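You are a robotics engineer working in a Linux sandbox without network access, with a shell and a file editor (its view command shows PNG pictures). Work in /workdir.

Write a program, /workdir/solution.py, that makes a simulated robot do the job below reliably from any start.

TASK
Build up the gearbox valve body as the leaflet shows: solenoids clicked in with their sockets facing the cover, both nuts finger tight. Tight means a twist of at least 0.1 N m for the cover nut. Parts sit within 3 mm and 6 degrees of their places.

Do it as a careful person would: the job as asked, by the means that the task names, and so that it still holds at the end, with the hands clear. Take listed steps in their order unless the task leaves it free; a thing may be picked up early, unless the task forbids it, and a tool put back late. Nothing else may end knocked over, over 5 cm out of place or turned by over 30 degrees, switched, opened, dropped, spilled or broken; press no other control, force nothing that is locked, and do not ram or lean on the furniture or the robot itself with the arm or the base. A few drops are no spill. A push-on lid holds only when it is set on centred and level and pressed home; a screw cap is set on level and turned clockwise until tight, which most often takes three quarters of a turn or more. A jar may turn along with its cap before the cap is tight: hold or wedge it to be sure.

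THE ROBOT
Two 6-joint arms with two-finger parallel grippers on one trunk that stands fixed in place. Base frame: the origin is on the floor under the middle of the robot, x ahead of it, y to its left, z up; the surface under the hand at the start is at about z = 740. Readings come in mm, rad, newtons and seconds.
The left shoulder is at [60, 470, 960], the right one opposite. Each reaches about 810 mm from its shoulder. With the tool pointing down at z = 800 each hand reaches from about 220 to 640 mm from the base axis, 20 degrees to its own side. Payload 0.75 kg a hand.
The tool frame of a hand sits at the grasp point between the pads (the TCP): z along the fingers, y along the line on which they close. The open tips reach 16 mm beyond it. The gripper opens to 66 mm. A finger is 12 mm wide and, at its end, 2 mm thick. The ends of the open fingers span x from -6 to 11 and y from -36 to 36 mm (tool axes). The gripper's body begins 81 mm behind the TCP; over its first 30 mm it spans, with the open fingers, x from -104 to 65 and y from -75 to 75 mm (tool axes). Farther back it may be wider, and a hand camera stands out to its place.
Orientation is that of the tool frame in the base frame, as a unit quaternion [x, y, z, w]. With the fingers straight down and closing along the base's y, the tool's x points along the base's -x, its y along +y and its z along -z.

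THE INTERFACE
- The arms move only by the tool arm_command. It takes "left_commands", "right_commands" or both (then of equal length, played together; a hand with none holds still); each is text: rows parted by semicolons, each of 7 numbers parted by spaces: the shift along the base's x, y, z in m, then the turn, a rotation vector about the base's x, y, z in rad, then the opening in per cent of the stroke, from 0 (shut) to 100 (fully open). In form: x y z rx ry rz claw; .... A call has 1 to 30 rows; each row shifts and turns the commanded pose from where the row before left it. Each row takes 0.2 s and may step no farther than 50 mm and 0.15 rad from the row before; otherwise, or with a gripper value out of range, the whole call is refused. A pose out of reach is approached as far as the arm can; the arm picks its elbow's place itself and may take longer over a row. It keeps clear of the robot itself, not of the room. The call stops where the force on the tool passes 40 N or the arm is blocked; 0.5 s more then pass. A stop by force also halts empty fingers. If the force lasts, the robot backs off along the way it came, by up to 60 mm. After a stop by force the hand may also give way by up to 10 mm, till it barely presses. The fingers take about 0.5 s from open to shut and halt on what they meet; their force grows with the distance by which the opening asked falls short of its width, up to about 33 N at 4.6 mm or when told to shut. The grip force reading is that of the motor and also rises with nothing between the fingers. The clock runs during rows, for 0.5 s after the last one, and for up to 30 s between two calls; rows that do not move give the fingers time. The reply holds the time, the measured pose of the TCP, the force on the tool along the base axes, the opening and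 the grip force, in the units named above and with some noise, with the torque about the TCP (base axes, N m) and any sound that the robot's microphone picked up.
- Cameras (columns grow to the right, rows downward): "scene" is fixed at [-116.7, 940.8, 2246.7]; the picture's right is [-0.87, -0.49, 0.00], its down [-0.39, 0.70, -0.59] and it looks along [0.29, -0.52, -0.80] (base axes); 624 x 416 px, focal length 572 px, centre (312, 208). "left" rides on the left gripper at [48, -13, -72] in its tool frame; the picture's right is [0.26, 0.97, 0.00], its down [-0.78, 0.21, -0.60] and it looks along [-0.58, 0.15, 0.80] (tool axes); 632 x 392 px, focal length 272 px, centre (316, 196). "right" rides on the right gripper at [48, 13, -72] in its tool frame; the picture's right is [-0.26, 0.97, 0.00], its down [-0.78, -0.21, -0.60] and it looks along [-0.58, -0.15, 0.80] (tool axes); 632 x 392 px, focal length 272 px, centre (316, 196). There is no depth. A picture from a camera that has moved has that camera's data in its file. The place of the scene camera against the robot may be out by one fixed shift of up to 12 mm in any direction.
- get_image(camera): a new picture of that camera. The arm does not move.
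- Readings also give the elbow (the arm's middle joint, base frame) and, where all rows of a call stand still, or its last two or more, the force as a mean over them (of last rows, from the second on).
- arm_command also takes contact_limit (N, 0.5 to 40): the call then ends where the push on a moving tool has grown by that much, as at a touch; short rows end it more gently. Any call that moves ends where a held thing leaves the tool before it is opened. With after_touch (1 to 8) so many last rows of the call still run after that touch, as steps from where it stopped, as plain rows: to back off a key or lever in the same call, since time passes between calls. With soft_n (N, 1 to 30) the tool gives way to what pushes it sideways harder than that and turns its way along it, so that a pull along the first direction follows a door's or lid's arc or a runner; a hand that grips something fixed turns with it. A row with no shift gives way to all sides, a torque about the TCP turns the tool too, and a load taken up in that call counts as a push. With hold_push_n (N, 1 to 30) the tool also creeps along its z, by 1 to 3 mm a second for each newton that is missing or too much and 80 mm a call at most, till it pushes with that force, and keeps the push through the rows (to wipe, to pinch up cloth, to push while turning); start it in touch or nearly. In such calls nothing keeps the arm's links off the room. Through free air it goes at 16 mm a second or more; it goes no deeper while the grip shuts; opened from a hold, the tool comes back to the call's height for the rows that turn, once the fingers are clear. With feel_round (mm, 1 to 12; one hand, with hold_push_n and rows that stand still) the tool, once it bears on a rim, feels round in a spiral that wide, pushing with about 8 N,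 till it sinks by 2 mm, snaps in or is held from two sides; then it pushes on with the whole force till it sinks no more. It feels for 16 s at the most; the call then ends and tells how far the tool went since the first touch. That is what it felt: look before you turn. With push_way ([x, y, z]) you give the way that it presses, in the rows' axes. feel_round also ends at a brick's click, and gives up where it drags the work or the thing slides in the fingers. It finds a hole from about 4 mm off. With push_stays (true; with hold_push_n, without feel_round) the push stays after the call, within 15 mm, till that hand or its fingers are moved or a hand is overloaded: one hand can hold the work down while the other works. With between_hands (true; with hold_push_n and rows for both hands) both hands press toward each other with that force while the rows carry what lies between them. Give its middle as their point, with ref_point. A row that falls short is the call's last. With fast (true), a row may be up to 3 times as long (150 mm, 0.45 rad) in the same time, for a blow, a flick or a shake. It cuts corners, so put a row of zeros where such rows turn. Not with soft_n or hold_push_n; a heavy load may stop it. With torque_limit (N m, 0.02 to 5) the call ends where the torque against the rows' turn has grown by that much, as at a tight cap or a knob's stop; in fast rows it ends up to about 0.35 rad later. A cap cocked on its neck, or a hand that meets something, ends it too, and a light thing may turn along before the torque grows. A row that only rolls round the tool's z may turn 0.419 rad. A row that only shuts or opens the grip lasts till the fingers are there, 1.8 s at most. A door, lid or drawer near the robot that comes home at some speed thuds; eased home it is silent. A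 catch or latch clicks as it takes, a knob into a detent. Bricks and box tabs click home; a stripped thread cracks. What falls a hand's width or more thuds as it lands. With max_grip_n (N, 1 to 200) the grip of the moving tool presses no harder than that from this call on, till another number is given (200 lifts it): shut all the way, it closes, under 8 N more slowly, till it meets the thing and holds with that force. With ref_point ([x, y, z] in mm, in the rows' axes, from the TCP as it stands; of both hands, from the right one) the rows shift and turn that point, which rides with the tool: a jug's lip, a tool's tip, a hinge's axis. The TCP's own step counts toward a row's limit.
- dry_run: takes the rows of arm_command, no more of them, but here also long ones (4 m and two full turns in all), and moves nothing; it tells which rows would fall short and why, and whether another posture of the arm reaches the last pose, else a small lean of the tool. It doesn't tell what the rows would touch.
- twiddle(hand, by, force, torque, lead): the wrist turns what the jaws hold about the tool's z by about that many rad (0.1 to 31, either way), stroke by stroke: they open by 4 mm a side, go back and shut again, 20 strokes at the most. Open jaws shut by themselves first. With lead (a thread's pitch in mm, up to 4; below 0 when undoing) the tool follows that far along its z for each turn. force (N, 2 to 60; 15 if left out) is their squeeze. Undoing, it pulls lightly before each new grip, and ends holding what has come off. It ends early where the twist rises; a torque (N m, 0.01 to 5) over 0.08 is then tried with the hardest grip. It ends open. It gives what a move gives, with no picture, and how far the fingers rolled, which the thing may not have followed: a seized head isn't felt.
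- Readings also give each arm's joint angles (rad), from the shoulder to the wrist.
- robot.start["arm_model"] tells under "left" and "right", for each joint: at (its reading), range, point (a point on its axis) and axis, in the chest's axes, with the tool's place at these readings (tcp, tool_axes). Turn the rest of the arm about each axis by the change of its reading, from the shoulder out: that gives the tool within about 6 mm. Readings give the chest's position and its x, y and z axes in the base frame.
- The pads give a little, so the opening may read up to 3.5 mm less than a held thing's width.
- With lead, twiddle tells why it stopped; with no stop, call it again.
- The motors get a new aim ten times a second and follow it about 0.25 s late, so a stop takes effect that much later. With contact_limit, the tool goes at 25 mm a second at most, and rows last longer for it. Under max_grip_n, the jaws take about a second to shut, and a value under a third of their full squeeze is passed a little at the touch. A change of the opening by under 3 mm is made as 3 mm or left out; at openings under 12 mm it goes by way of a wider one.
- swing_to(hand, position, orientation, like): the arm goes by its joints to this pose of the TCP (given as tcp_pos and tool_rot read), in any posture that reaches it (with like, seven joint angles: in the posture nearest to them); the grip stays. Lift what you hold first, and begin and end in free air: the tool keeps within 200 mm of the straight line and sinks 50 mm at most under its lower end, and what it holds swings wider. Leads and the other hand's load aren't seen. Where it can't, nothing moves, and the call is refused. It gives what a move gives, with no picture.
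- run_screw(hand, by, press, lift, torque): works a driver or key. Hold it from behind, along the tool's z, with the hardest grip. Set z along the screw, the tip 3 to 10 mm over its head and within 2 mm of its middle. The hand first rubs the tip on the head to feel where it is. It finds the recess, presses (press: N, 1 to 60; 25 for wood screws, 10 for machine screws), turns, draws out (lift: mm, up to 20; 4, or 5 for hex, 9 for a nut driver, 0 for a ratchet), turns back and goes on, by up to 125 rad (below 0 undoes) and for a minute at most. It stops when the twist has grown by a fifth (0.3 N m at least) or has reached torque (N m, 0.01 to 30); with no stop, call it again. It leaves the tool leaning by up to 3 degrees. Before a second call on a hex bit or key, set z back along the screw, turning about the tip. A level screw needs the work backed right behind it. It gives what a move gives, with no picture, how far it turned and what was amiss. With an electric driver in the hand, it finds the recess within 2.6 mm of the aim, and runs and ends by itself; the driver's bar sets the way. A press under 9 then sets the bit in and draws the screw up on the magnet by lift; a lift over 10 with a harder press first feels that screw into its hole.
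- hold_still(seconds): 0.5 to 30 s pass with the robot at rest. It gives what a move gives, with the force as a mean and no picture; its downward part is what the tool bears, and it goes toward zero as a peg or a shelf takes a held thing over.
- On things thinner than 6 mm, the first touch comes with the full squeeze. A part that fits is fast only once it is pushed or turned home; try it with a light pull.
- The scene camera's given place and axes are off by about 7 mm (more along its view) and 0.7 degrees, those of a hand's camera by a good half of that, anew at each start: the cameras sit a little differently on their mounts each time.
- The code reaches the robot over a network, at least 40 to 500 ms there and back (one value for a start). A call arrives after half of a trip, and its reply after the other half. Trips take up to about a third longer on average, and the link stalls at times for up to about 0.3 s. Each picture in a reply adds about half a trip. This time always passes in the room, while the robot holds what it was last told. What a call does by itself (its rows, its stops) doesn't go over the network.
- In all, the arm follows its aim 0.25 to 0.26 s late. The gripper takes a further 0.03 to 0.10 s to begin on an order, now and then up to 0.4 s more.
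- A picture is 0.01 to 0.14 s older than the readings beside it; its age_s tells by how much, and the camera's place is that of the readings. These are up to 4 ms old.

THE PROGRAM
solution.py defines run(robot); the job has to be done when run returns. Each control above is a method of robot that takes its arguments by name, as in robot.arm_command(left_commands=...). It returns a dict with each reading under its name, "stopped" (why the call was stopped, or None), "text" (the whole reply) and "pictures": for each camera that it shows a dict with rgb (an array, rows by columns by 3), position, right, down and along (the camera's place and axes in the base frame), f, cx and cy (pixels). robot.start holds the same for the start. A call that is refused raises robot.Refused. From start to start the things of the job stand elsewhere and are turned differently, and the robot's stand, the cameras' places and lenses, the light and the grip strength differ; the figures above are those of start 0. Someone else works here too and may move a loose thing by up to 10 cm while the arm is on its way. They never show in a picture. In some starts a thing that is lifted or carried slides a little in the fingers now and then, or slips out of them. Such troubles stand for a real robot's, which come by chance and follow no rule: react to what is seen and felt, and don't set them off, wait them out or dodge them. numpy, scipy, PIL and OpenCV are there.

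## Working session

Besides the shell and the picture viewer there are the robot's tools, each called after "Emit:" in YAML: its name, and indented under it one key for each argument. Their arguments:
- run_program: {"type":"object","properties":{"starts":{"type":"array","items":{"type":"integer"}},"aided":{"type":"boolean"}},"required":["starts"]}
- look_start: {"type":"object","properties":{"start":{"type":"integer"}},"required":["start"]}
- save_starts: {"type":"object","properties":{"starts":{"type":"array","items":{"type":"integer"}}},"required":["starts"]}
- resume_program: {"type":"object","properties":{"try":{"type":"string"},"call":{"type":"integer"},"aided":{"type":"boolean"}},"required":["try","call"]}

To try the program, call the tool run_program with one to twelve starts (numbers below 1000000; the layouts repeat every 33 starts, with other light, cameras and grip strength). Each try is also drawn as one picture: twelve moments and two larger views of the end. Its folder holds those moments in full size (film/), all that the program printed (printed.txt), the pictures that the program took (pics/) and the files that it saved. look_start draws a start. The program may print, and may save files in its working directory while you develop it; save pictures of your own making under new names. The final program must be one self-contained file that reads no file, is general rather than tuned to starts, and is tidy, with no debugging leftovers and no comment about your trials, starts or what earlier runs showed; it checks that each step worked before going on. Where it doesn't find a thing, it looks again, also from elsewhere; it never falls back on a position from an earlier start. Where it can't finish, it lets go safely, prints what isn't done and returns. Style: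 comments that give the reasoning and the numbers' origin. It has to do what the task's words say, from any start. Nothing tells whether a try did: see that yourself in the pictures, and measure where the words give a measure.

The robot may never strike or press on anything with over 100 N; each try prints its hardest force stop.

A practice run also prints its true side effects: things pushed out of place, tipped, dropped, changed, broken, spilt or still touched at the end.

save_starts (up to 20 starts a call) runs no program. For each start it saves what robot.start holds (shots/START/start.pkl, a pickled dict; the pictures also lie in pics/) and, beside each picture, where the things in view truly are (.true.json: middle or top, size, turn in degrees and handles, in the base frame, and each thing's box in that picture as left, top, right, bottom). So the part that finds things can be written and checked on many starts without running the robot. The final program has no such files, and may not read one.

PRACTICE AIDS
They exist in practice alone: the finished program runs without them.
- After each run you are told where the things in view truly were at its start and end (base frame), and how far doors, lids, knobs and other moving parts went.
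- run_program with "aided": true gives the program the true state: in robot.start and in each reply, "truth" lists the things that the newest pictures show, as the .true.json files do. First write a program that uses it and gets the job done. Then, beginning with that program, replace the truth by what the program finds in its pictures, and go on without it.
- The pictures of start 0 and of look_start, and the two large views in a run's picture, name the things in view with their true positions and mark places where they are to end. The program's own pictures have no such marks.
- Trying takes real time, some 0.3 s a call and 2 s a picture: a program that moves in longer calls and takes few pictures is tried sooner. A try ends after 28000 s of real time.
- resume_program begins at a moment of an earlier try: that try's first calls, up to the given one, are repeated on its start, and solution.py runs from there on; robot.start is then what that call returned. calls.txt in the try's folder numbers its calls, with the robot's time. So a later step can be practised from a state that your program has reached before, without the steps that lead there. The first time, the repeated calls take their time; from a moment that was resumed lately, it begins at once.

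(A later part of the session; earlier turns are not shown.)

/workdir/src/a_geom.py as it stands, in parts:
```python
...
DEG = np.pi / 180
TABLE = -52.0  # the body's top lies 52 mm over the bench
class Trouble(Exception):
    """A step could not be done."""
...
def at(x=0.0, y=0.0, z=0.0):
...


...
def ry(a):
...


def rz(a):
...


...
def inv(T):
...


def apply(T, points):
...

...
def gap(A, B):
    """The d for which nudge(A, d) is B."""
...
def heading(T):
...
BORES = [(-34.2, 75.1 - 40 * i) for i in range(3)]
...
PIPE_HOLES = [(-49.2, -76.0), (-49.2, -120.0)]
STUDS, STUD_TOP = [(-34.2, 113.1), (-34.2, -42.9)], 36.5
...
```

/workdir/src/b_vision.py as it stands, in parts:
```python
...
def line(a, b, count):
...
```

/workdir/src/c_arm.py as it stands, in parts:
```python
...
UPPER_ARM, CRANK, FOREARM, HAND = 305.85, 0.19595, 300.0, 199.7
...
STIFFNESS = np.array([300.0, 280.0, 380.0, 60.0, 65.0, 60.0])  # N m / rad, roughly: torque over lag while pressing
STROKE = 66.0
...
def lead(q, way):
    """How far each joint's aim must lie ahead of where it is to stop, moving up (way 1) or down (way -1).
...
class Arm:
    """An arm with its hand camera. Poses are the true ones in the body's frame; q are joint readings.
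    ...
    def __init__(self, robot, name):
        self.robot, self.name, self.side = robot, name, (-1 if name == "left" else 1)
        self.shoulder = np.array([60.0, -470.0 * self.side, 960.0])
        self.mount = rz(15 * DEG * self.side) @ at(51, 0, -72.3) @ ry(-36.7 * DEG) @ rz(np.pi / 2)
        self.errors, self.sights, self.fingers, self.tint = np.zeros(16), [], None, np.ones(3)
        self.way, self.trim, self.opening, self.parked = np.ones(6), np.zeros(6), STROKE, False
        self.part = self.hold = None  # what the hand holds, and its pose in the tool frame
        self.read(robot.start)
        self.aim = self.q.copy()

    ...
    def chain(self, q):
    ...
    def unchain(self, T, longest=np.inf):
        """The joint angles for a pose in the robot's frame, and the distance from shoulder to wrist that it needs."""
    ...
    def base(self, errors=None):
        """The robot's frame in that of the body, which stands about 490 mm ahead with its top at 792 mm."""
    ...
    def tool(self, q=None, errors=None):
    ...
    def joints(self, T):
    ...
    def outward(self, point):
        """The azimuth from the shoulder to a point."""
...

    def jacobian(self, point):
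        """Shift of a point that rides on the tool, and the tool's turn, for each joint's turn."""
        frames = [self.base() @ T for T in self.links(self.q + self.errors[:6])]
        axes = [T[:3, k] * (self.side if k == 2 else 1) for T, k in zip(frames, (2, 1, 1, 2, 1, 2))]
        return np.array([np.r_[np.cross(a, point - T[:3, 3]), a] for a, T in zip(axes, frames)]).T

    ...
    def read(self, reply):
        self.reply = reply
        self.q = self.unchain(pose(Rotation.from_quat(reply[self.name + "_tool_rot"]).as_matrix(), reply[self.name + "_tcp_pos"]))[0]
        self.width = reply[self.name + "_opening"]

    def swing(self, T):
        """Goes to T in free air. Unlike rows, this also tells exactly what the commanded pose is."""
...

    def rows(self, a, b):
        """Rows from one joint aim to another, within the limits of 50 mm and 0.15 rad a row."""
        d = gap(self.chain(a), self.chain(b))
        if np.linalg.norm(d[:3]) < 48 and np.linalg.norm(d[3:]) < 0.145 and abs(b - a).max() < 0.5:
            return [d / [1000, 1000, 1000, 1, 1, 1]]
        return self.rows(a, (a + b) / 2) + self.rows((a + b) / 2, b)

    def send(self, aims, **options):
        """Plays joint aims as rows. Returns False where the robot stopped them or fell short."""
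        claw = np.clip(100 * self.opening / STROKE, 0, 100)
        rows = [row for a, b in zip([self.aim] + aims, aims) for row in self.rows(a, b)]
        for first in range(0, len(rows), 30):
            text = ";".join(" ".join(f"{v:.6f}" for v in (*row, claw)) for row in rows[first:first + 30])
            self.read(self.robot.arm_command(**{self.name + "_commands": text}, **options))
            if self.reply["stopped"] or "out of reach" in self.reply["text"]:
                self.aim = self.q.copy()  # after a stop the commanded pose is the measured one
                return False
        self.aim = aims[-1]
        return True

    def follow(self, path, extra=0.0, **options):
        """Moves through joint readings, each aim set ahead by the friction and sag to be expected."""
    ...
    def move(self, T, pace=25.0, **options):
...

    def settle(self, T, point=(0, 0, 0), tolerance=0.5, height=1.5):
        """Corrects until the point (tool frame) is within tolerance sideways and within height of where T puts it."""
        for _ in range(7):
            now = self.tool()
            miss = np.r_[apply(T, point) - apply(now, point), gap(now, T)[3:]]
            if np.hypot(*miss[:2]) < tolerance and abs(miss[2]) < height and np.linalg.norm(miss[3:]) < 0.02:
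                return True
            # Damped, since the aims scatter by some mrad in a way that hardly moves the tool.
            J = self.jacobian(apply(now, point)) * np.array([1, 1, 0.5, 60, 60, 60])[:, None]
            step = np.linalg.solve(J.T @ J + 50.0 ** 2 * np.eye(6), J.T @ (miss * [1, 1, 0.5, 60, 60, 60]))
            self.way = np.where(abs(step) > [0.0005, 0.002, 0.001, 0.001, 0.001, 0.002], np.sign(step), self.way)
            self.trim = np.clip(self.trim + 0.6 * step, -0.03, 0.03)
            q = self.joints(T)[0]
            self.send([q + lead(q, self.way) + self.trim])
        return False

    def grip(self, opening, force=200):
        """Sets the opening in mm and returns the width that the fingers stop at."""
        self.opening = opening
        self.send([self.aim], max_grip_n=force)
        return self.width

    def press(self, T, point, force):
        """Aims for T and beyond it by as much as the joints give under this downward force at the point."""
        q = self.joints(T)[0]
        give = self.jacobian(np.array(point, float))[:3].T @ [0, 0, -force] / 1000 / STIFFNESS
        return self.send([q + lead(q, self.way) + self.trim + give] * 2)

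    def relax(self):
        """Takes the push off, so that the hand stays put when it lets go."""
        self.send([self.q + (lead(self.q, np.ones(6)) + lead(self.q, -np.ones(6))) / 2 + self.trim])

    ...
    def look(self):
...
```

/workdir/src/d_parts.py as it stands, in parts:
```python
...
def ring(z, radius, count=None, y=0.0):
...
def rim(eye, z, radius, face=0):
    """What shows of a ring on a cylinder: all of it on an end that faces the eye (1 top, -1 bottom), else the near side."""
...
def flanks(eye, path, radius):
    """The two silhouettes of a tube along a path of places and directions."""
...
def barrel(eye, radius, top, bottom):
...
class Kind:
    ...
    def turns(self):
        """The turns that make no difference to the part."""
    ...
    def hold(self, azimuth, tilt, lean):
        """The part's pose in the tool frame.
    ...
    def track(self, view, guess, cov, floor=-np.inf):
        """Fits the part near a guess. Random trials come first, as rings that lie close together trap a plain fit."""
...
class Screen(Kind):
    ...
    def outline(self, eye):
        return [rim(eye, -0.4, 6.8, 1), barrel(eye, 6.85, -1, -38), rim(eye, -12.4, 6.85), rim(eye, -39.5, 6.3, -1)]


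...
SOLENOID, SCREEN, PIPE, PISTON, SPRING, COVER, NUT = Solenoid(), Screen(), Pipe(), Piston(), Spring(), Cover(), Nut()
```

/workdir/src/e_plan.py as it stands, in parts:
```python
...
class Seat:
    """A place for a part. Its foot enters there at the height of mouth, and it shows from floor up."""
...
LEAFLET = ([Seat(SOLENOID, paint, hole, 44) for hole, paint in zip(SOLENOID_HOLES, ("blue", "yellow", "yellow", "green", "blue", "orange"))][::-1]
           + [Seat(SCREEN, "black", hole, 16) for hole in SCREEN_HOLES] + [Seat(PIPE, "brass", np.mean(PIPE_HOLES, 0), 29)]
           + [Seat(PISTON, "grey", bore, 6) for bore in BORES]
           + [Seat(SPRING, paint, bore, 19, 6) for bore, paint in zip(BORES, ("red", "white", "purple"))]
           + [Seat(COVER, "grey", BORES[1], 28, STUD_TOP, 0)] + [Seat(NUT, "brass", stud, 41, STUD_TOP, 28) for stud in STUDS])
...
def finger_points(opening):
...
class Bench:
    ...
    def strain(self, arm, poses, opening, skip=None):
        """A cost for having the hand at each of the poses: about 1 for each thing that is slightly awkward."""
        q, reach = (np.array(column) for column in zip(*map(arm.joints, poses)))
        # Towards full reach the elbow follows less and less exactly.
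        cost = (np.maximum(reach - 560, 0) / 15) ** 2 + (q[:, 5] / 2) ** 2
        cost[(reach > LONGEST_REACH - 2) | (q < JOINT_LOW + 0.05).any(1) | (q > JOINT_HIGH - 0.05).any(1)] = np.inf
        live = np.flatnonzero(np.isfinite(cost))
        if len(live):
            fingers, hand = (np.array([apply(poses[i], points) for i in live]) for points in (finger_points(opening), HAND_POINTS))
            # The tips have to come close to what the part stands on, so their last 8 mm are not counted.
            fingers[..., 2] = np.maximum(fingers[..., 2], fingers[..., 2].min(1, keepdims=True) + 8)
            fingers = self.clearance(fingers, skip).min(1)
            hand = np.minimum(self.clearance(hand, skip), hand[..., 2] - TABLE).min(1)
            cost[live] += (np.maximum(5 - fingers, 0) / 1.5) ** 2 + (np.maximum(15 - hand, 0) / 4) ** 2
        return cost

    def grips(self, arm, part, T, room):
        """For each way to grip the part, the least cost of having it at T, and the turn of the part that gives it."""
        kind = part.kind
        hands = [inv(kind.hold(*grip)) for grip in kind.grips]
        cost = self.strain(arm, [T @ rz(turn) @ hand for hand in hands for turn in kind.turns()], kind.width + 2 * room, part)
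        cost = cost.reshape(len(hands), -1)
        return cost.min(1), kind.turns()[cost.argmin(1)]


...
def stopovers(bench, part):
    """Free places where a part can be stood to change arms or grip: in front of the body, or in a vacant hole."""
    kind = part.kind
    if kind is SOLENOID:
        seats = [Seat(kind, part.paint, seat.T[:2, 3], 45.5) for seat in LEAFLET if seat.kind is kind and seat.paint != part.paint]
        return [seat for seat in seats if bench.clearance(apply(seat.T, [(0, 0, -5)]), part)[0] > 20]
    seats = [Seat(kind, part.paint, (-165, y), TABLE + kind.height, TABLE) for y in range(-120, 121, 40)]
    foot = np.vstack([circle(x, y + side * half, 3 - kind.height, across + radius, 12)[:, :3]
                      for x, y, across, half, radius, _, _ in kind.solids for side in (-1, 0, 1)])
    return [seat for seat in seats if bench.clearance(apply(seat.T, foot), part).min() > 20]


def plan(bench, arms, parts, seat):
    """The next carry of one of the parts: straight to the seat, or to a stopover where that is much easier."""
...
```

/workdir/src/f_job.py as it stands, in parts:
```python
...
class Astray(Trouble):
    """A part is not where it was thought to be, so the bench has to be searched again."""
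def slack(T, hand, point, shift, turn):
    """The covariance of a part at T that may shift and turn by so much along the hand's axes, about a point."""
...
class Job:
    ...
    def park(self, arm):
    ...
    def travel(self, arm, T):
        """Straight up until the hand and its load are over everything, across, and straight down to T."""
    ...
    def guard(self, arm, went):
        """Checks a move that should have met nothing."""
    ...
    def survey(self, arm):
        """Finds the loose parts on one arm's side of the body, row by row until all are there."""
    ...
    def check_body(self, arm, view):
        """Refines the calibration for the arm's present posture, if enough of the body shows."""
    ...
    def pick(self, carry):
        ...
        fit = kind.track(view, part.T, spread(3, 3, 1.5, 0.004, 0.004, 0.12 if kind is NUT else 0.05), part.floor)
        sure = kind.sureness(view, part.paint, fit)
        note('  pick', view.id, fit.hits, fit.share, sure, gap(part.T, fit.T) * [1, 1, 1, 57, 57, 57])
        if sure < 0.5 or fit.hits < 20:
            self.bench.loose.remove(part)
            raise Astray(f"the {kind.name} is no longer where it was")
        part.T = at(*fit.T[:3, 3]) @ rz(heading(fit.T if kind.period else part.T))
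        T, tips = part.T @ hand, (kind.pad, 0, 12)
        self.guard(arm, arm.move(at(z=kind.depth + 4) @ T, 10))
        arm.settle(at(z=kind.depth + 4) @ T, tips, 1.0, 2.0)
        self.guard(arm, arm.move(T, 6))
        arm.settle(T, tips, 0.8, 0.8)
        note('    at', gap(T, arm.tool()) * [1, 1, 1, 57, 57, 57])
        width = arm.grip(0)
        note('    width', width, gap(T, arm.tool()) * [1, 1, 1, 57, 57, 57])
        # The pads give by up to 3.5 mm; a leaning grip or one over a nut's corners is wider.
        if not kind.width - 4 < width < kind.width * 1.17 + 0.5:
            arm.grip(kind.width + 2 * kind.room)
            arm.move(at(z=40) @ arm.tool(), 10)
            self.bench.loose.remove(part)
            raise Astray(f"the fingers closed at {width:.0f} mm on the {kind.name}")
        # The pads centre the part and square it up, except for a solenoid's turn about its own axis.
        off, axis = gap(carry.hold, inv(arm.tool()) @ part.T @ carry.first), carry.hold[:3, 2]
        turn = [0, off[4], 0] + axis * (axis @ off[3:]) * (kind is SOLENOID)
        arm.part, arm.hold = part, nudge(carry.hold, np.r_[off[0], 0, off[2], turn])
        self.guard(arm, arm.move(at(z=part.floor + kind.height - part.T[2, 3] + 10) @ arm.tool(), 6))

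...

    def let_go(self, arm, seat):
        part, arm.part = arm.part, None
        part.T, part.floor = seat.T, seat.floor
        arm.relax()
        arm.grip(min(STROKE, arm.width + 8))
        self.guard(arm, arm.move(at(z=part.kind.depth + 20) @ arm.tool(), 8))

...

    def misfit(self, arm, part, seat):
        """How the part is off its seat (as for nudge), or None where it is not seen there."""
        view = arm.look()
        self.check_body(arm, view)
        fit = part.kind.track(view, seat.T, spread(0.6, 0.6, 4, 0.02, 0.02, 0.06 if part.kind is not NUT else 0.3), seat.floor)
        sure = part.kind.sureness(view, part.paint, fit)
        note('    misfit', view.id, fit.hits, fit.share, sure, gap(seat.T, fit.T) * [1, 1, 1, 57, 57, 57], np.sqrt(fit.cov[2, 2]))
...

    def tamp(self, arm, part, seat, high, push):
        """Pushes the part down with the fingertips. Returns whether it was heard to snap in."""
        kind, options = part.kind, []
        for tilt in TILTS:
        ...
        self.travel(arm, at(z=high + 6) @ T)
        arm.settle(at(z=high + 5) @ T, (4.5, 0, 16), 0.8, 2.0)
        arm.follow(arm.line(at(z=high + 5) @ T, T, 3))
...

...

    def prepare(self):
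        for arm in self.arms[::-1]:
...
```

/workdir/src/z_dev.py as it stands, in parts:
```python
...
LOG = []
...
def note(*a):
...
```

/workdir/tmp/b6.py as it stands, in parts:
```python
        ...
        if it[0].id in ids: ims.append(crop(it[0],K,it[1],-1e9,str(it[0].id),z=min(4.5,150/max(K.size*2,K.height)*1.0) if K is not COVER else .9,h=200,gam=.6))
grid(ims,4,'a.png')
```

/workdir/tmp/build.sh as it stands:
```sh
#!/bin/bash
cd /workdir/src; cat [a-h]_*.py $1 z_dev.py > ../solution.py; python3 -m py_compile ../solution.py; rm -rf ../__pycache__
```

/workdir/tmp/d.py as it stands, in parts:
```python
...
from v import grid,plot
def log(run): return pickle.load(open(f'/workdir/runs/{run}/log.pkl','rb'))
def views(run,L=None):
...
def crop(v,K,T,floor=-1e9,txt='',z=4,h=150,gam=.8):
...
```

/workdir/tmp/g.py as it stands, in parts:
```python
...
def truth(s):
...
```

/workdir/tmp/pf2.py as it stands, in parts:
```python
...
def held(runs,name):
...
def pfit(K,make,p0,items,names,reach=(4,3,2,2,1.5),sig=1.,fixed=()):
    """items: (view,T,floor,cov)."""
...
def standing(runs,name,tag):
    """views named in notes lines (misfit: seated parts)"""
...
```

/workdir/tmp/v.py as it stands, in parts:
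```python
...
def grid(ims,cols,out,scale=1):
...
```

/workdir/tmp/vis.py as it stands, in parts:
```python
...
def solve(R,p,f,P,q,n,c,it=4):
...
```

View /workdir/tmp/a.png

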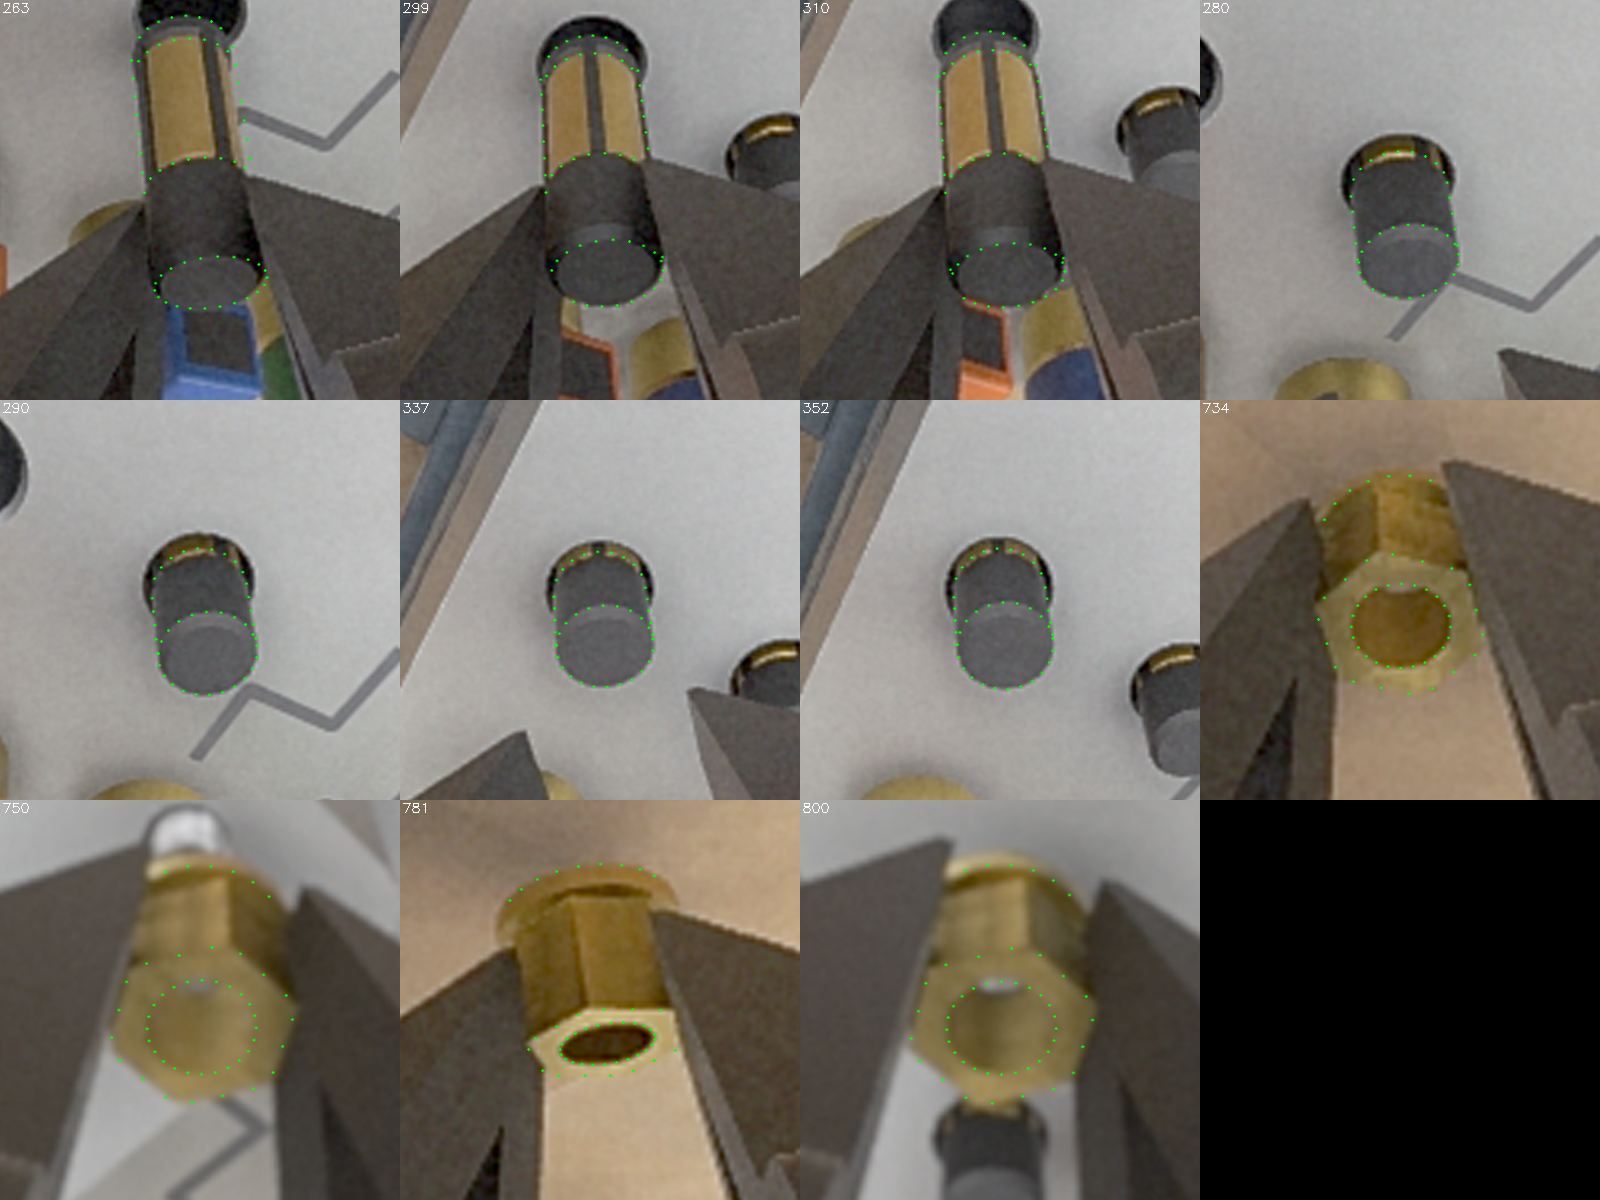

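```bash
cd /workdir/tmp; cat > b7.py <<'E'
from pf2 import *
runs=['016_start0']
def near(eye,z,r,r_):
    n=int(12+1.6*r_); m=ring(z,r_,n); return ring(z,r,n)[m[:,:2]@eye[:2]>1.5*r_**2+.2*r_*np.hypot(*eye[:2])]
K=SCREEN; items=[(v,T,f,slack(T,v.tool,(4.3,0,11),(.5,.3,.5),(.003,.005,.01))) for v,T,f,_ in held(runs,'screen')]+standing(runs,'screen','misfit')
def make(eye,p):
    r0,z0,r1,z1,z2,z3,r3=p
    return [ring(z0,r0,22),flanks(eye,line((0,0,-2),(0,0,-38),12),r1),near(eye,z1,r1,6.8),near(eye,z2,r1,6.8),near(eye,z3,r3,6.8)]
Ts,p=pfit(K,make,[6.8,-1,6.85,-13.5,-37,-40,6.5],items,'r0 z0 r1 z1 z2 z3 r3',reach=(3,2,2,1.5))
ims=[crop(it[0],K,T@at(z=-6),1e9,str(it[0].id),z=5,h=280,gam=.5) for it,T in zip(items,Ts)][:3]+[crop(it[0],K,T,it[2],str(it[0].id),z=5,h=280,gam=.5) for it,T in zip(items,Ts)][:3]
grid(ims,3,'a.png')
E
OMP_NUM_THREADS=1 python3 b7.py | sed 's/  */ /g'
```

```text
{'r0': 6.87, 'z0': -1.24, 'r1': 6.95, 'z1': -13.46, 'z2': -38.52, 'z3': -39.03, 'r3': 6.78} med 0.16
263 0.60 [-0.06 0.12 0.06 1.1 -0.04 -1.03] foot [-0.03 0.9 0.06]
299 0.86 [ 0.2 0.34 1.04 0.42 0.2 -0.65] foot [0.06 0.64 1.05]
310 0.82 [ 0.05 0.04 0.95 -0.8 1.07 -0.28] foot [-0.7 -0.52 0.96]
280 0.85 [ 0.04 -0.03 0.07 -0. -0.04 -0.04] foot [ 0.07 -0.03 0.07]
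290 0.85 [ 0.17 -0.13 -0.05 -0. -0.01 0.13] foot [ 0.17 -0.13 -0.05]
337 0.90 [-0.3 -0.27 -0.23 0.01 -0.02 0.02] foot [-0.28 -0.26 -0.23]
352 0.90 [-0.45 -0.32 -0.21 0.02 -0.01 -0.06] foot [-0.44 -0.31 -0.21]
```

View /workdir/tmp/a.png

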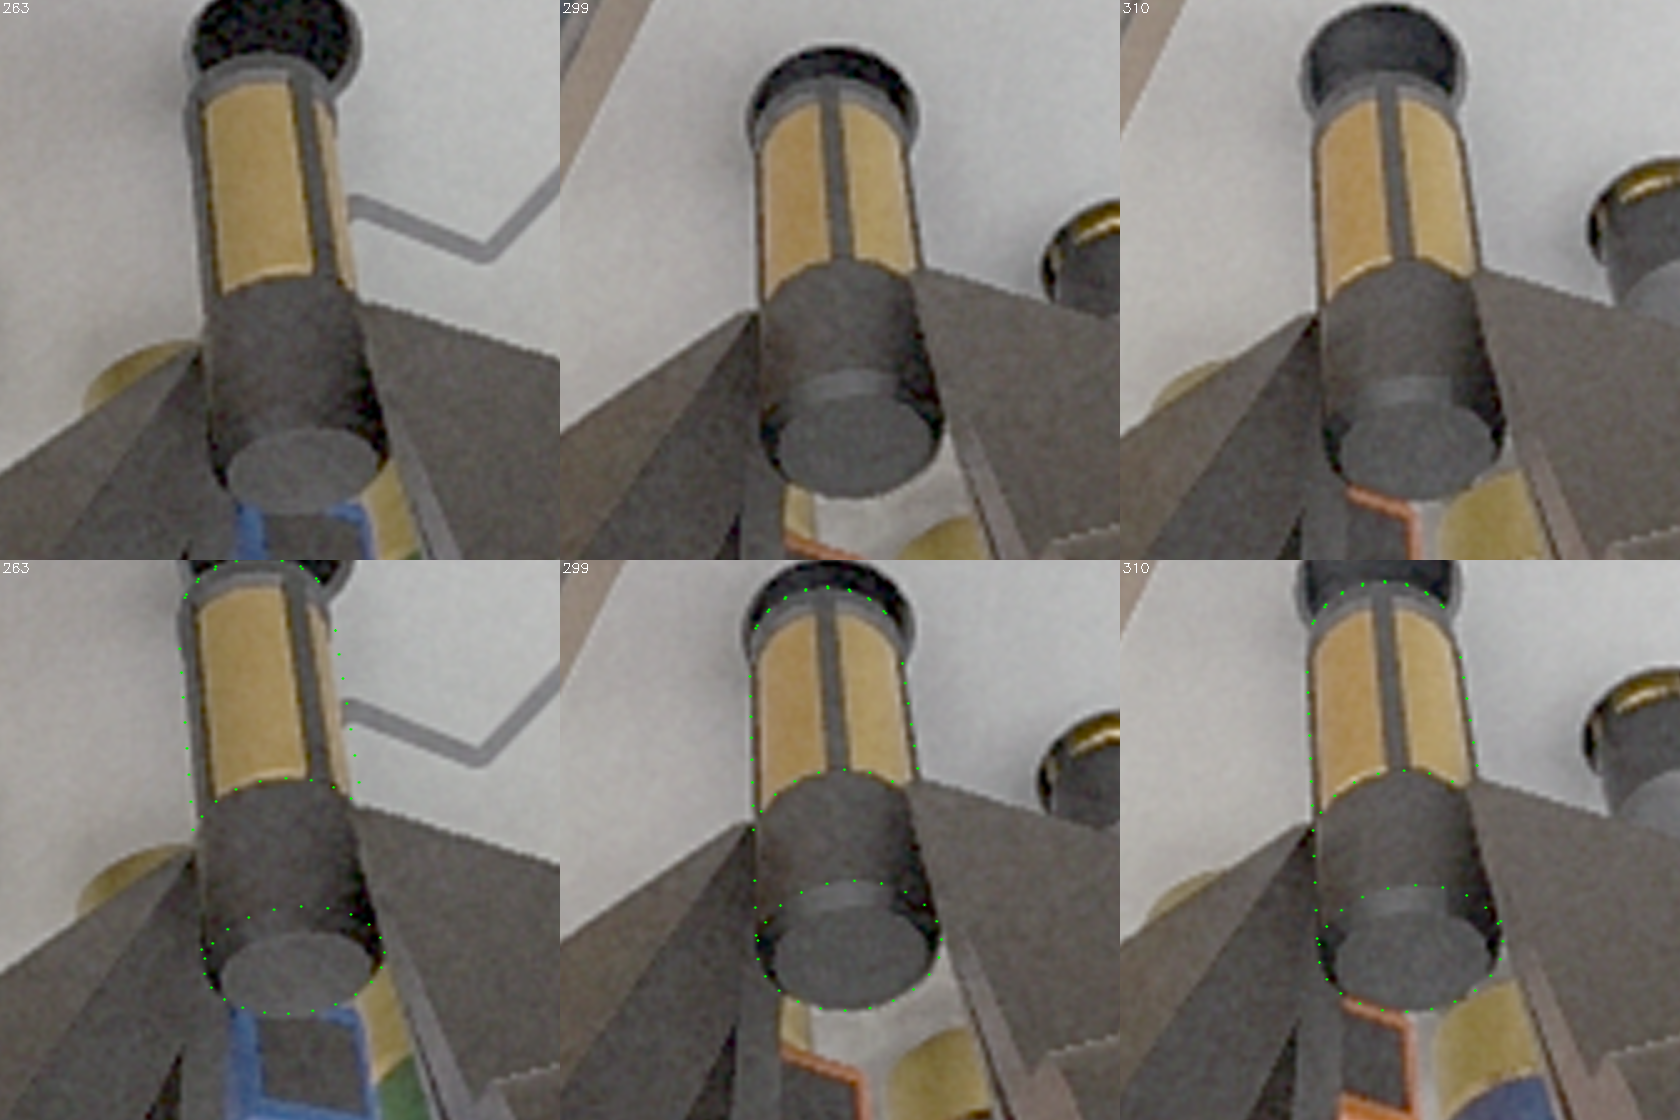

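```bash
cd /workdir/tmp; python3 - <<'E'
s=open('b7.py').read()
s=s.replace("r0,z0,r1,z1,z2,z3,r3=p","r0,z0,r1,z1,z2,z3,r3,rd=p").replace("return [ring(z0,r0,22),","return [ring(0,rd,20),near(eye,z0,r0,6.8),").replace("[6.8,-1,6.85,-13.5,-37,-40,6.5]","[6.8,-1.3,6.85,-13.3,-34.5,-39,6.7,5.7]").replace("z3 r3'","z3 r3 rd'")
s=s.replace("[crop(it[0],K,T@at(z=-6),1e9,str(it[0].id),z=5,h=280,gam=.5) for it,T in zip(items,Ts)][:3]+","").replace("z=5,h=280,gam=.5) for it,T in zip(items,Ts)][:3]","z=3.3,h=200,gam=.5) for it,T in zip(items,Ts)][:4]").replace("grid(ims,3","grid(ims,4")
open('b7.py','w').write(s)
E
OMP_NUM_THREADS=1 python3 b7.py | sed 's/  */ /g'
```

```text
{'r0': 7.28, 'z0': -0.87, 'r1': 6.97, 'z1': -13.53, 'z2': -34.33, 'z3': -38.61, 'r3': 6.91, 'rd': 5.77} med 0.2
263 0.68 [ 0.06 0.29 -0.07 0.42 0.16 -0.56] foot [-0.05 0.58 -0.07]
299 0.88 [ 0.31 0.59 0.9 0.14 0.31 -0.48] foot [0.09 0.69 0.9 ]
310 0.84 [ 0.3 0.32 0.61 -1.25 1.35 -0.1 ] foot [-0.65 -0.56 0.63]
280 0.81 [ 0.2 0.04 -0.02 -0.03 0.01 0.1 ] foot [ 0.19 0.02 -0.02]
290 0.77 [ 0.24 -0.09 0.06 -0.01 0.04 0.19] foot [ 0.21 -0.1 0.06]
337 0.75 [-0.24 -0.25 -0.06 0.01 -0. 0.06] foot [-0.24 -0.24 -0.06]
352 0.69 [-0.4 -0.29 0.03 0. 0.04 -0.07] foot [-0.43 -0.29 0.03]
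```

View /workdir/tmp/a.png

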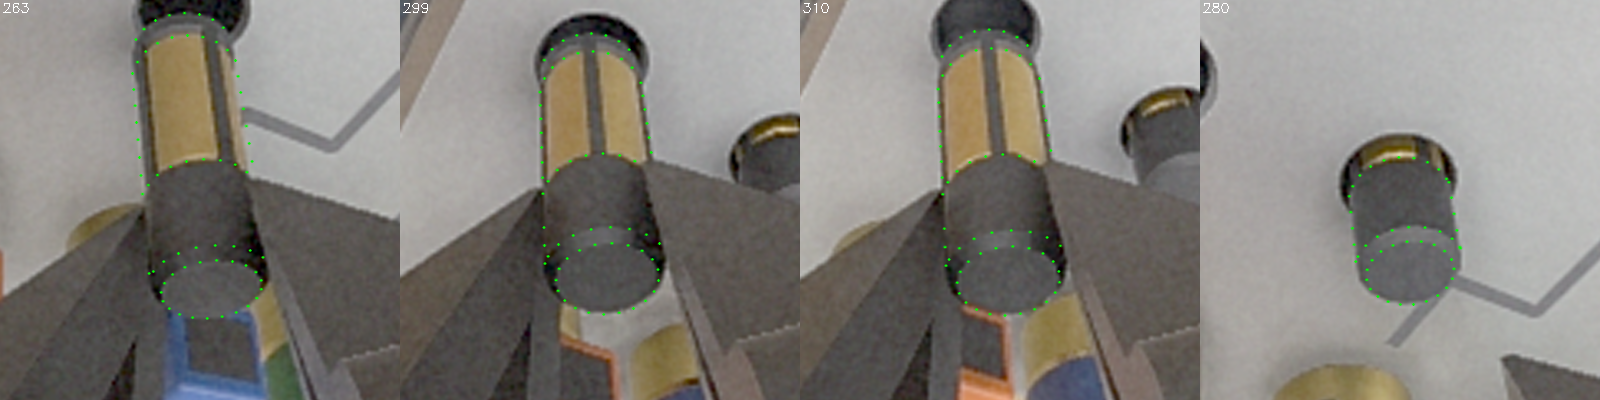

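```bash
cd /workdir/src; python3 - <<'E'
s=open('d_parts.py').read()
s=s.replace("return [rim(eye, -0.4, 6.8, 1), barrel(eye, 6.85, -1, -38), rim(eye, -12.4, 6.85), rim(eye, -39.5, 6.3, -1)]",
"return [rim(eye, -1.1, 6.85, 1), barrel(eye, 6.95, -1, -38), rim(eye, -13.4, 6.9), rim(eye, -34.3, 6.9), rim(eye, -38.8, 6.85, -1)]")
open('d_parts.py','w').write(s)
E
cd ../tmp; cat > b8.py <<'E'
from d import *
from g import *
import collections
print(collections.Counter(t['name'] for t in truth(0)))
print([t for t in truth(0) if 'body' in t['name']][:1])
out=[]
for s in list(range(36))+[66,67]:
    b=[t for t in truth(s) if 'body' in t['name']]
    if b: out.append((s,b[0]['centre'],b[0].get('turn')))
print(out)
import os
for r in sorted(os.listdir('/workdir/runs')):
    if r[:3] in('015','016'):
        l=[x for x in open(f'/workdir/runs/{r}/notes.txt') if x.startswith(('left','right'))]
        print(r,[' '.join(x.replace('[',' ').replace(']',' ').split()[-4:]) for x in l])
E
python3 b8.py
```

```text
Counter({'shift solenoid': 6, 'accumulator piston': 3, 'coil spring': 3, 'oil screen': 2, 'feed pipe': 1, 'accumulator cover': 1})
[]
[]
015_start1 ['-5.38 -58.4 -0.11 -11.28', '-3.86 -55.86 -1.72 -7.13']
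015_start15 ['5.88 -52.18 0.08 0.04', '0.38 -51.11 -1.86 -3.79']
015_start2 ['-0.52 -48.57 1.14 4.17', '-0.14 -48.07 0.2 5.81']
015_start20 ['6.32 55.12 -1.02 8.25', '-12.25 60.88 1.36 18.81']
015_start24 ['5.13 -48.61 -0.87 5.52', '17.12 -62.46 -3.41 -18.97']
015_start31 ['-0.27 -63.84 -0.85 -13.86', '-14.41 -40.24 -0.67 18.68']
015_start7 ['11.73 52.96 0.26 3.72', '-8.51 47.28 -0.22 -10.64']
015_start8 ['-2.66 -54.25 0.16 -7.08', '-15. -42.73 -1.42 13.22']
016_start0 ['-6.98 -52.58 3.13 -4.07', '0.38 -57.6 0.48 -16.71']
016_start7 ['11.29 53.67 4.13 5.2', '-9. 47.14 2.56 -9.85']
```

```bash
cd /workdir/tmp; cat > b9.py <<'E'
from j import *
import os
for r in sorted(os.listdir('/workdir/runs')):
    if r[:3] in('015','016'):
        L=log(r); rr=type('R',(),{})(); rr.start=next(e[4] for e in L if e[0]=='call'); o=[]
        for name in ('left','right'):
            a=Arm(rr,name); a.errors=[e for e in L if e[0]=='view' and e[2]==name][10][9]
            for st in STUDS:
                T=at(*st,41)@inv(NUT.hold(0,0,0)); o.append(round(a.unchain(inv(a.base())@T)[1]))
        print(r,o)
E
python3 b9.py
```

```text
015_start1 [488, 590, 783, 655]
015_start15 [484, 586, 777, 649]
015_start2 [491, 593, 775, 647]
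015_start20 [552, 668, 692, 573]
015_start24 [487, 590, 776, 647]
015_start31 [481, 582, 777, 650]
015_start7 [546, 664, 699, 582]
015_start8 [489, 591, 779, 652]
016_start0 [493, 594, 781, 653]
016_start7 [546, 664, 700, 582]
```

```bash
cd /workdir/src; python3 - <<'E'
s=open('c_arm.py').read()
old=s[s.index("    def rows(self, a, b):"):s.index("    def send(")]
s=s.replace(old,'''    def rows(self, a, b):
        """Rows from one joint aim to another, within the limits of 50 mm and 0.15 rad a row (0.419 for a pure roll)."""
        d = gap(self.chain(a), self.chain(b))
        most = 0.41 if (a[:5] == b[:5]).all() else 0.145
        if np.linalg.norm(d[:3]) < 48 and np.linalg.norm(d[3:]) < most and abs(b - a).max() < 0.5:
            return [d / [1000, 1000, 1000, 1, 1, 1]]
        return self.rows(a, (a + b) / 2) + self.rows((a + b) / 2, b)

''')
old=s[s.index("    def settle("):s.index("    def grip(")]
s=s.replace(old,'''    def settle(self, T, point=(0, 0, 0), tolerance=0.7, height=1.5):
        """Corrects until the point (tool frame) is within tolerance sideways and within height of where T puts it.

        Each move scatters by about half a millimetre, and by more far out, so the tolerances widen with each try.
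        """
        for ease in 1.12 ** np.arange(12):
            now = self.tool()
            miss = np.r_[apply(T, point) - apply(now, point), gap(now, T)[3:]]
            if max(np.hypot(*miss[:2]) / tolerance, abs(miss[2]) / height, np.linalg.norm(miss[3:]) / 0.02) < ease:
                return True
            # Damped, since the aims scatter by some mrad in a way that hardly moves the tool.
            J = self.jacobian(apply(now, point)) * np.array([1, 1, 0.5, 60, 60, 60])[:, None]
            step = np.linalg.solve(J.T @ J + 50.0 ** 2 * np.eye(6), J.T @ (miss * [1, 1, 0.5, 60, 60, 60]))
            self.way = np.where(abs(step) > [0.0005, 0.002, 0.001, 0.001, 0.001, 0.002], np.sign(step), self.way)
            self.trim = np.clip(self.trim + 0.5 * step, -0.03, 0.03)
            q = self.joints(T)[0]
            if not self.send([q + lead(q, self.way) + self.trim]):
                break
        return False

    def slide(self, T, start, end, point, most):
        """Moves T's height from start to end while a part in the hand runs in its hole through the point.

        An aim that runs ahead of a soft arm also pushes sideways and wedges the part. So each step is short and
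        begins where the hand has got to, and where it sticks a straight force is added, up to most newtons.
        """
        way, force = np.sign(end - start), 0.0
        for _ in range(12):
            here = gap(T, self.tool())[2]
            if way * (end - here) < 2.5:
                return True
            there = here + np.clip(end - here, -12, 12)
            went = self.follow(self.line(at(z=here) @ T, at(z=there) @ T, 5), self.give(point, -way * force))
            stuck = way * (gap(T, self.tool())[2] - here) < 0.3 * abs(there - here)
            note('      slide', here, there, force, gap(T, self.tool())[:3], np.array(self.reply[self.name + '_wrist_force']))
            if not went or stuck and force >= most:
                break
            force = min(most, force + 5) if stuck else max(0.0, force - 5)
        return False

    def roll(self, angle, pace=0.4, **options):
        """Turns the last joint alone to this reading."""
        angles = np.linspace(self.aim[5], angle, 2 + int(abs(angle - self.aim[5]) / pace))[1:]
        return self.send([np.r_[self.aim[:5], a] for a in angles], **options)

''')
old=s[s.index("    def press("):s.index("    def relax(")]
s=s.replace(old,'''    def give(self, point, force):
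        """How far the joints give under a downward push of this force at the point."""
        return self.jacobian(np.array(point, float))[:3].T @ [0, 0, -force] / 1000 / STIFFNESS

    def press(self, T, point, force):
        q = self.joints(T)[0]
        return self.send([q + lead(q, self.way) + self.trim + self.give(point, force)] * 2)

''')
s=s.replace('''    def jacobian(self, point):''','''    def tipped(self, T, point):
        """T, tipped about the point by up to 4 degrees where that spares the arm its last 20 mm of reach."""
        out = self.outward(point)
        tip = np.clip((self.joints(T)[1] - 578) / HAND, 0, 4 * DEG)
        return at(*point) @ rz(out) @ ry(-tip) @ rz(-out) @ inv(at(*point)) @ T

    def jacobian(self, point):''')
s=s.replace('''        self.reply = reply
''','''        self.reply = reply
        self.snapped |= "snap" in reply.get("text", "")
''')
s=s.replace("        self.read(robot.start)\n","        self.snapped = False  # whether a snap has been heard since this was last cleared\n        self.read(robot.start)\n")
open('c_arm.py','w').write(s)

s=open('e_plan.py').read()
s=s.replace('''[Seat(PISTON, "grey", bore, 6) for bore in BORES]''','''[Seat(PISTON, "grey", bore, 8) for bore in BORES]''')
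s=s.replace("Seat(SPRING, paint, bore, 19, 6)","Seat(SPRING, paint, bore, 20.5, 8)").replace("np.mean(PIPE_HOLES, 0), 29)","np.mean(PIPE_HOLES, 0), 28.6)")
s=s.replace("seat.T[:2, 3], 45.5)","seat.T[:2, 3], 44)")
s=s.replace('''        cost = (np.maximum(reach - 560, 0) / 15) ** 2 + (q[:, 5] / 2) ** 2
''','''        cost = (np.maximum(reach - 560, 0) / 15) ** 2 + (q[:, 5] / 2) ** 2
''')
s=s.replace('''        cost = self.strain(arm, [T @ rz(turn) @ hand for hand in hands for turn in kind.turns()], kind.width + 2 * room, part)
        cost = cost.reshape(len(hands), -1)''','''        poses = [T @ rz(turn) @ hand for hand in hands for turn in kind.turns()]
        if kind is NUT and T[2, 3] > 0:
            poses = [arm.tipped(A, T[:3, 3]) for A in poses]
        cost = self.strain(arm, poses, kind.width + 2 * room, part).reshape(len(hands), -1)''')
open('e_plan.py','w').write(s)

s=open('f_job.py').read()
old=s[s.index("        self.guard(arm, arm.move(at(z=kind.depth + 4) @ T, 10))"):s.index("        note('    at'")]
s=s.replace(old,'''        self.guard(arm, arm.move(at(z=kind.depth + 4) @ T, 10))
        arm.settle(at(z=kind.depth + 4) @ T, tips, 1.5, 3.0)
        self.guard(arm, arm.move(T, 6))
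        arm.settle(T, tips, 1.0, 1.0)
''')
old=s[s.index("        self.guard(arm, arm.move(at(z=part.floor + kind.height"):s.index("    def let_go(")]
s=s.replace(old,'''        lift = part.floor + kind.height - part.T[2, 3] + 5
        if part.floor > TABLE and not arm.slide(arm.tool(), 0, lift, part.T[:3, 3], 20):
            self.guard(arm, True)
            self.let_go(arm, part.T, part.floor)
            raise Astray(f"the {kind.name} sticks")
        self.guard(arm, arm.move(at(z=10) @ arm.tool(), 6))

    def check_hold(self, arm, view):
        """Looks whether the part has slid in the fingers."""
        kind, T, pads = arm.part.kind, view.tool @ arm.hold, (arm.part.kind.pad, 0, 11)
        still = kind.track(view, T, slack(T, view.tool, pads, (0.6, 0.4, 0.6), (0.004, 0.012, 0.015)))
        slid = kind.track(view, T, slack(T, view.tool, pads, (3, 0.4, 4), (0.004, 0.08, 0.03)))
        note('    hold', view.id, still.hits, still.share, gap(arm.hold, inv(view.tool) @ still.T) * [1, 1, 1, 57, 57, 57], slid.hits, slid.share, gap(arm.hold, inv(view.tool) @ slid.T) * [1, 1, 1, 57, 57, 57])
        LOG.append(('hold', view.id, kind.name, T, still.T, slid.T))
        if slid.share > max(0.6, still.share + 0.12):
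            arm.hold = inv(view.tool) @ slid.T
        elif still.share > 0.55:
            arm.hold = inv(view.tool) @ still.T

''')
old=s[s.index("    def let_go("):s.index("    def misfit(")]
s=s.replace(old,'''    def let_go(self, arm, T, floor):
        part, arm.part = arm.part, None
        part.T, part.floor = T, floor
        arm.relax()
        arm.grip(min(STROKE, arm.width + 8))
        self.guard(arm, arm.move(at(z=part.kind.depth + 20) @ arm.tool(), 8))

    def set_down(self, carry):
        """Stands the part on the bench."""
        arm, seat = carry.arm, carry.seat
        self.travel(arm, at(z=10) @ seat.T @ carry.last @ inv(arm.hold))
        if not carry.grip[2]:
            self.check_hold(arm, arm.look())
        T = seat.T @ carry.last @ inv(arm.hold)
        arm.settle(at(z=8) @ T, tolerance=2.0, height=3.0)
        arm.follow(arm.line(at(z=8) @ T, at(z=-3) @ T, 3))
        note('    set down', gap(T, arm.tool()) * [1, 1, 1, 57, 57, 57])
        self.let_go(arm, seat.T @ carry.last, seat.floor)

    def tries(self, carry):
        """Holds the part's foot over the mouth of its seat, again and again, and yields the hand's pose for touching it.

        If the foot does not go in where it is seen to belong, it is tried on rings round that place.
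        """
        arm, seat, kind = carry.arm, carry.seat, carry.part.kind
        mouth = np.r_[seat.T[:2, 3], seat.mouth]

        def touching(radius=0.0, angle=0.0):
            T = at(*mouth) @ at(radius * np.cos(angle), radius * np.sin(angle), kind.height) @ carry.last @ inv(arm.hold)
            return arm.tipped(T, mouth) if kind is NUT else T

        self.travel(arm, at(z=7) @ touching())
        for radius, count in ((0, 2), (1.2, 3), (0, 1), (2.2, 6), (3.5, 6)):
            for angle in np.arange(count) * 2 * np.pi / count + radius:
                view = arm.look()
                self.check_body(arm, view)
                self.check_hold(arm, view)
                over, foot = at(z=4) @ touching(radius, angle), apply(arm.hold, (0, 0, -kind.height))
                self.guard(arm, arm.move(over, 6))
                arm.settle(over, foot, 0.7, 2.0)
                note('    over', radius, np.r_[apply(arm.tool(), foot) - apply(over, foot), 57 * gap(over, arm.tool())[3:]], arm.joints(over)[1])
                yield at(z=-4) @ over
                self.guard(arm, arm.move(at(z=7) @ touching(), 5))
        raise Trouble(f"the {kind.name} does not go in")

    def insert(self, carry, home):
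        """Slides the part in and, if it is to stay, pushes it home."""
        arm, seat, kind = carry.arm, carry.seat, carry.part.kind
        for touch in self.tries(carry):
            arm.follow(arm.line(at(z=4) @ touch, at(z=-8) @ touch, 4))
            note('    inside', gap(touch, arm.tool()) * [1, 1, 1, 57, 57, 57], force(arm))
            if -5 < gap(touch, arm.tool())[2] < -1.5:  # the arm may just be lagging
                arm.press(at(z=-7) @ touch, seat.T[:3, 3], 5)
            # A part that stands on the rim may also have given way in the fingers.
            self.check_hold(arm, arm.look())
            foot = apply(arm.tool() @ arm.hold, (0, 0, -kind.height))
            note('    foot', foot - np.r_[seat.T[:2, 3], seat.mouth], gap(touch, arm.tool())[2])
            if foot[2] < seat.mouth - 4:
                break
        T = seat.T @ carry.last @ inv(arm.hold)
        T = at(z=max(0, 1 - apply(T, finger_points(arm.width))[:, 2].min())) @ T  # the fingertips stay off the body
        arm.slide(T, gap(T, arm.tool())[2], 0, seat.T[:3, 3], min(15, kind.push))
        note('    down', gap(T, arm.tool()) * [1, 1, 1, 57, 57, 57], force(arm))
        self.push(arm, T, seat, kind.push if home else 4)
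        self.let_go(arm, seat.T, seat.floor)

    @staticmethod
    def push(arm, T, seat, most):
        """Presses down in steps of about 6 N, up to most or until the part snaps in."""
        arm.way = np.sign(arm.joints(at(z=-10) @ T)[0] - arm.joints(T)[0] + 1e-4 * arm.way)
        for step in np.linspace(0, most, int(most / 7) + 2)[1:]:
            if arm.snapped or not arm.press(T, seat.T[:3, 3], step):
                break
            note('    press', step, gap(T, arm.tool()) * [1, 1, 1, 57, 57, 57], force(arm), arm.width)

''')
old=s[s.index("        arm.settle(at(z=high + 5) @ T, (4.5, 0, 16)"):s.index("    def prepare(")]
s=s.replace(old,'''        arm.settle(at(z=high + 5) @ T, (4.5, 0, 16), 1.0, 2.5)
        arm.follow(arm.line(at(z=high + 5) @ T, T, 3))
        self.push(arm, T, seat, push)
        arm.relax()
        self.guard(arm, arm.move(at(z=15) @ arm.tool(), 8))
        arm.opening = kind.width + 2 * kind.room
        self.guard(arm, arm.move(at(z=15) @ arm.tool(), 8))

    def screw(self, carry):
        """Starts the nut on its stud and runs it down, five flats at a stroke."""
        arm, seat = carry.arm, carry.seat
        first, last = -150 * DEG * arm.side, 150 * DEG * arm.side  # readings of the last joint; clockwise from above
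        say = lambda t, T: note('    ' + t, gap(T, arm.tool())[:3], arm.q[5], force(arm), arm.reply[arm.name + '_moment'], arm.width)
        for touch in self.tries(carry):
            middle = arm.q[5]
            arm.follow(arm.line(at(z=4) @ touch, at(z=-6) @ touch, 4))
            say('on', touch)
            arm.roll(first)
            say('back', touch)
            arm.roll(last, 0.3)
            say('forth', touch)
            touch = touch @ rz((last - arm.joints(touch)[0][5]) * arm.side)
            low = gap(touch, arm.tool())[2]
            arm.follow(arm.line(at(z=low) @ touch, at(z=low + 10) @ touch, 4))
            say('pull', touch)
            self.guard(arm, True)
            if gap(touch, arm.tool())[2] < low + 5:
                break
            arm.roll(middle)
        arm.relax()
        arm.part, carry.part.T = None, seat.T
        touch = touch @ rz((first - last) * arm.side)
        for stroke in range(1, 14):
            arm.grip(28)
            arm.roll(first)
            T = at(z=max(-1.5 - 1.04 * stroke, -8)) @ touch
            say('open', T)
            arm.settle(T, (0, 0, 11), 1.0, 1.5)
            arm.grip(0)
            say('shut', T)
            went = arm.roll(last, 0.3, torque_limit=0.25)
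            say('turned', T)
            if not went:
                break
        arm.grip(28)
        arm.swing(at(z=35) @ arm.tool())
        arm.roll(0.0)

    def fit(self, seat):
        """Takes a part of the right sort to the seat, by way of stopovers where needed."""
        bench = self.bench
        for _ in range(8):
            parts = [part for part in bench.loose if (part.kind, part.paint) == (seat.kind, seat.paint)]
            try:
                if not parts:
                    raise Astray(f"no {seat.paint} {seat.kind.name} was found")
                carry = plan(bench, self.arms, [part for part in parts if part.stops] or parts, seat)
                arm, part = carry.arm, carry.part
                note(seat.kind.name, seat.paint, arm.name, 'stop' if carry.seat is not seat else '', carry.seat.T[:2, 3], carry.grip / DEG, carry.cost, heading(carry.first) / DEG, heading(carry.last) / DEG, 'call', self.robot.n)
                self.pick(carry)
                arm.snapped = False
                if carry.seat is not seat:
                    part.stops += 1
                    self.set_down(carry) if carry.seat.mouth == TABLE else self.insert(carry, False)
                    continue
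                self.screw(carry) if seat.kind is NUT else self.insert(carry, True)
                bench.loose.remove(part)
                bench.fitted.append(part)
                off = self.misfit(arm, part, seat)
                if seat.kind is SOLENOID and not arm.snapped or seat.kind not in (SOLENOID, NUT) and off is not None and off[2] > 1.2:
                    self.tamp(arm, part, seat, max(off[2], 0) if off is not None else 8, 33 if seat.kind is SOLENOID else 25 if seat.kind is not SPRING else 4)
                    self.misfit(arm, part, seat)
                return
            except Astray as trouble:
                note('ASTRAY', trouble)
                self.survey(next(arm for arm in self.arms if arm.name == seat.kind.side))
        raise Trouble(f"the {seat.paint} {seat.kind.name} could not be brought to its place")

''')
s=s.replace('"""Pushes the part down with the fingertips. Returns whether it was heard to snap in."""','"""Pushes the part down with the fingertips."""')
open('f_job.py','w').write(s)
E
cat > x9.py <<'E'
def run(robot):
    job = Job(robot)
    job.prepare()
    for seat in LEAFLET[-3:]:
        job.fit(seat)
    for arm in job.arms: job.park(arm)
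E
/workdir/tmp/build.sh x9.py
```

```text
(no output)
```

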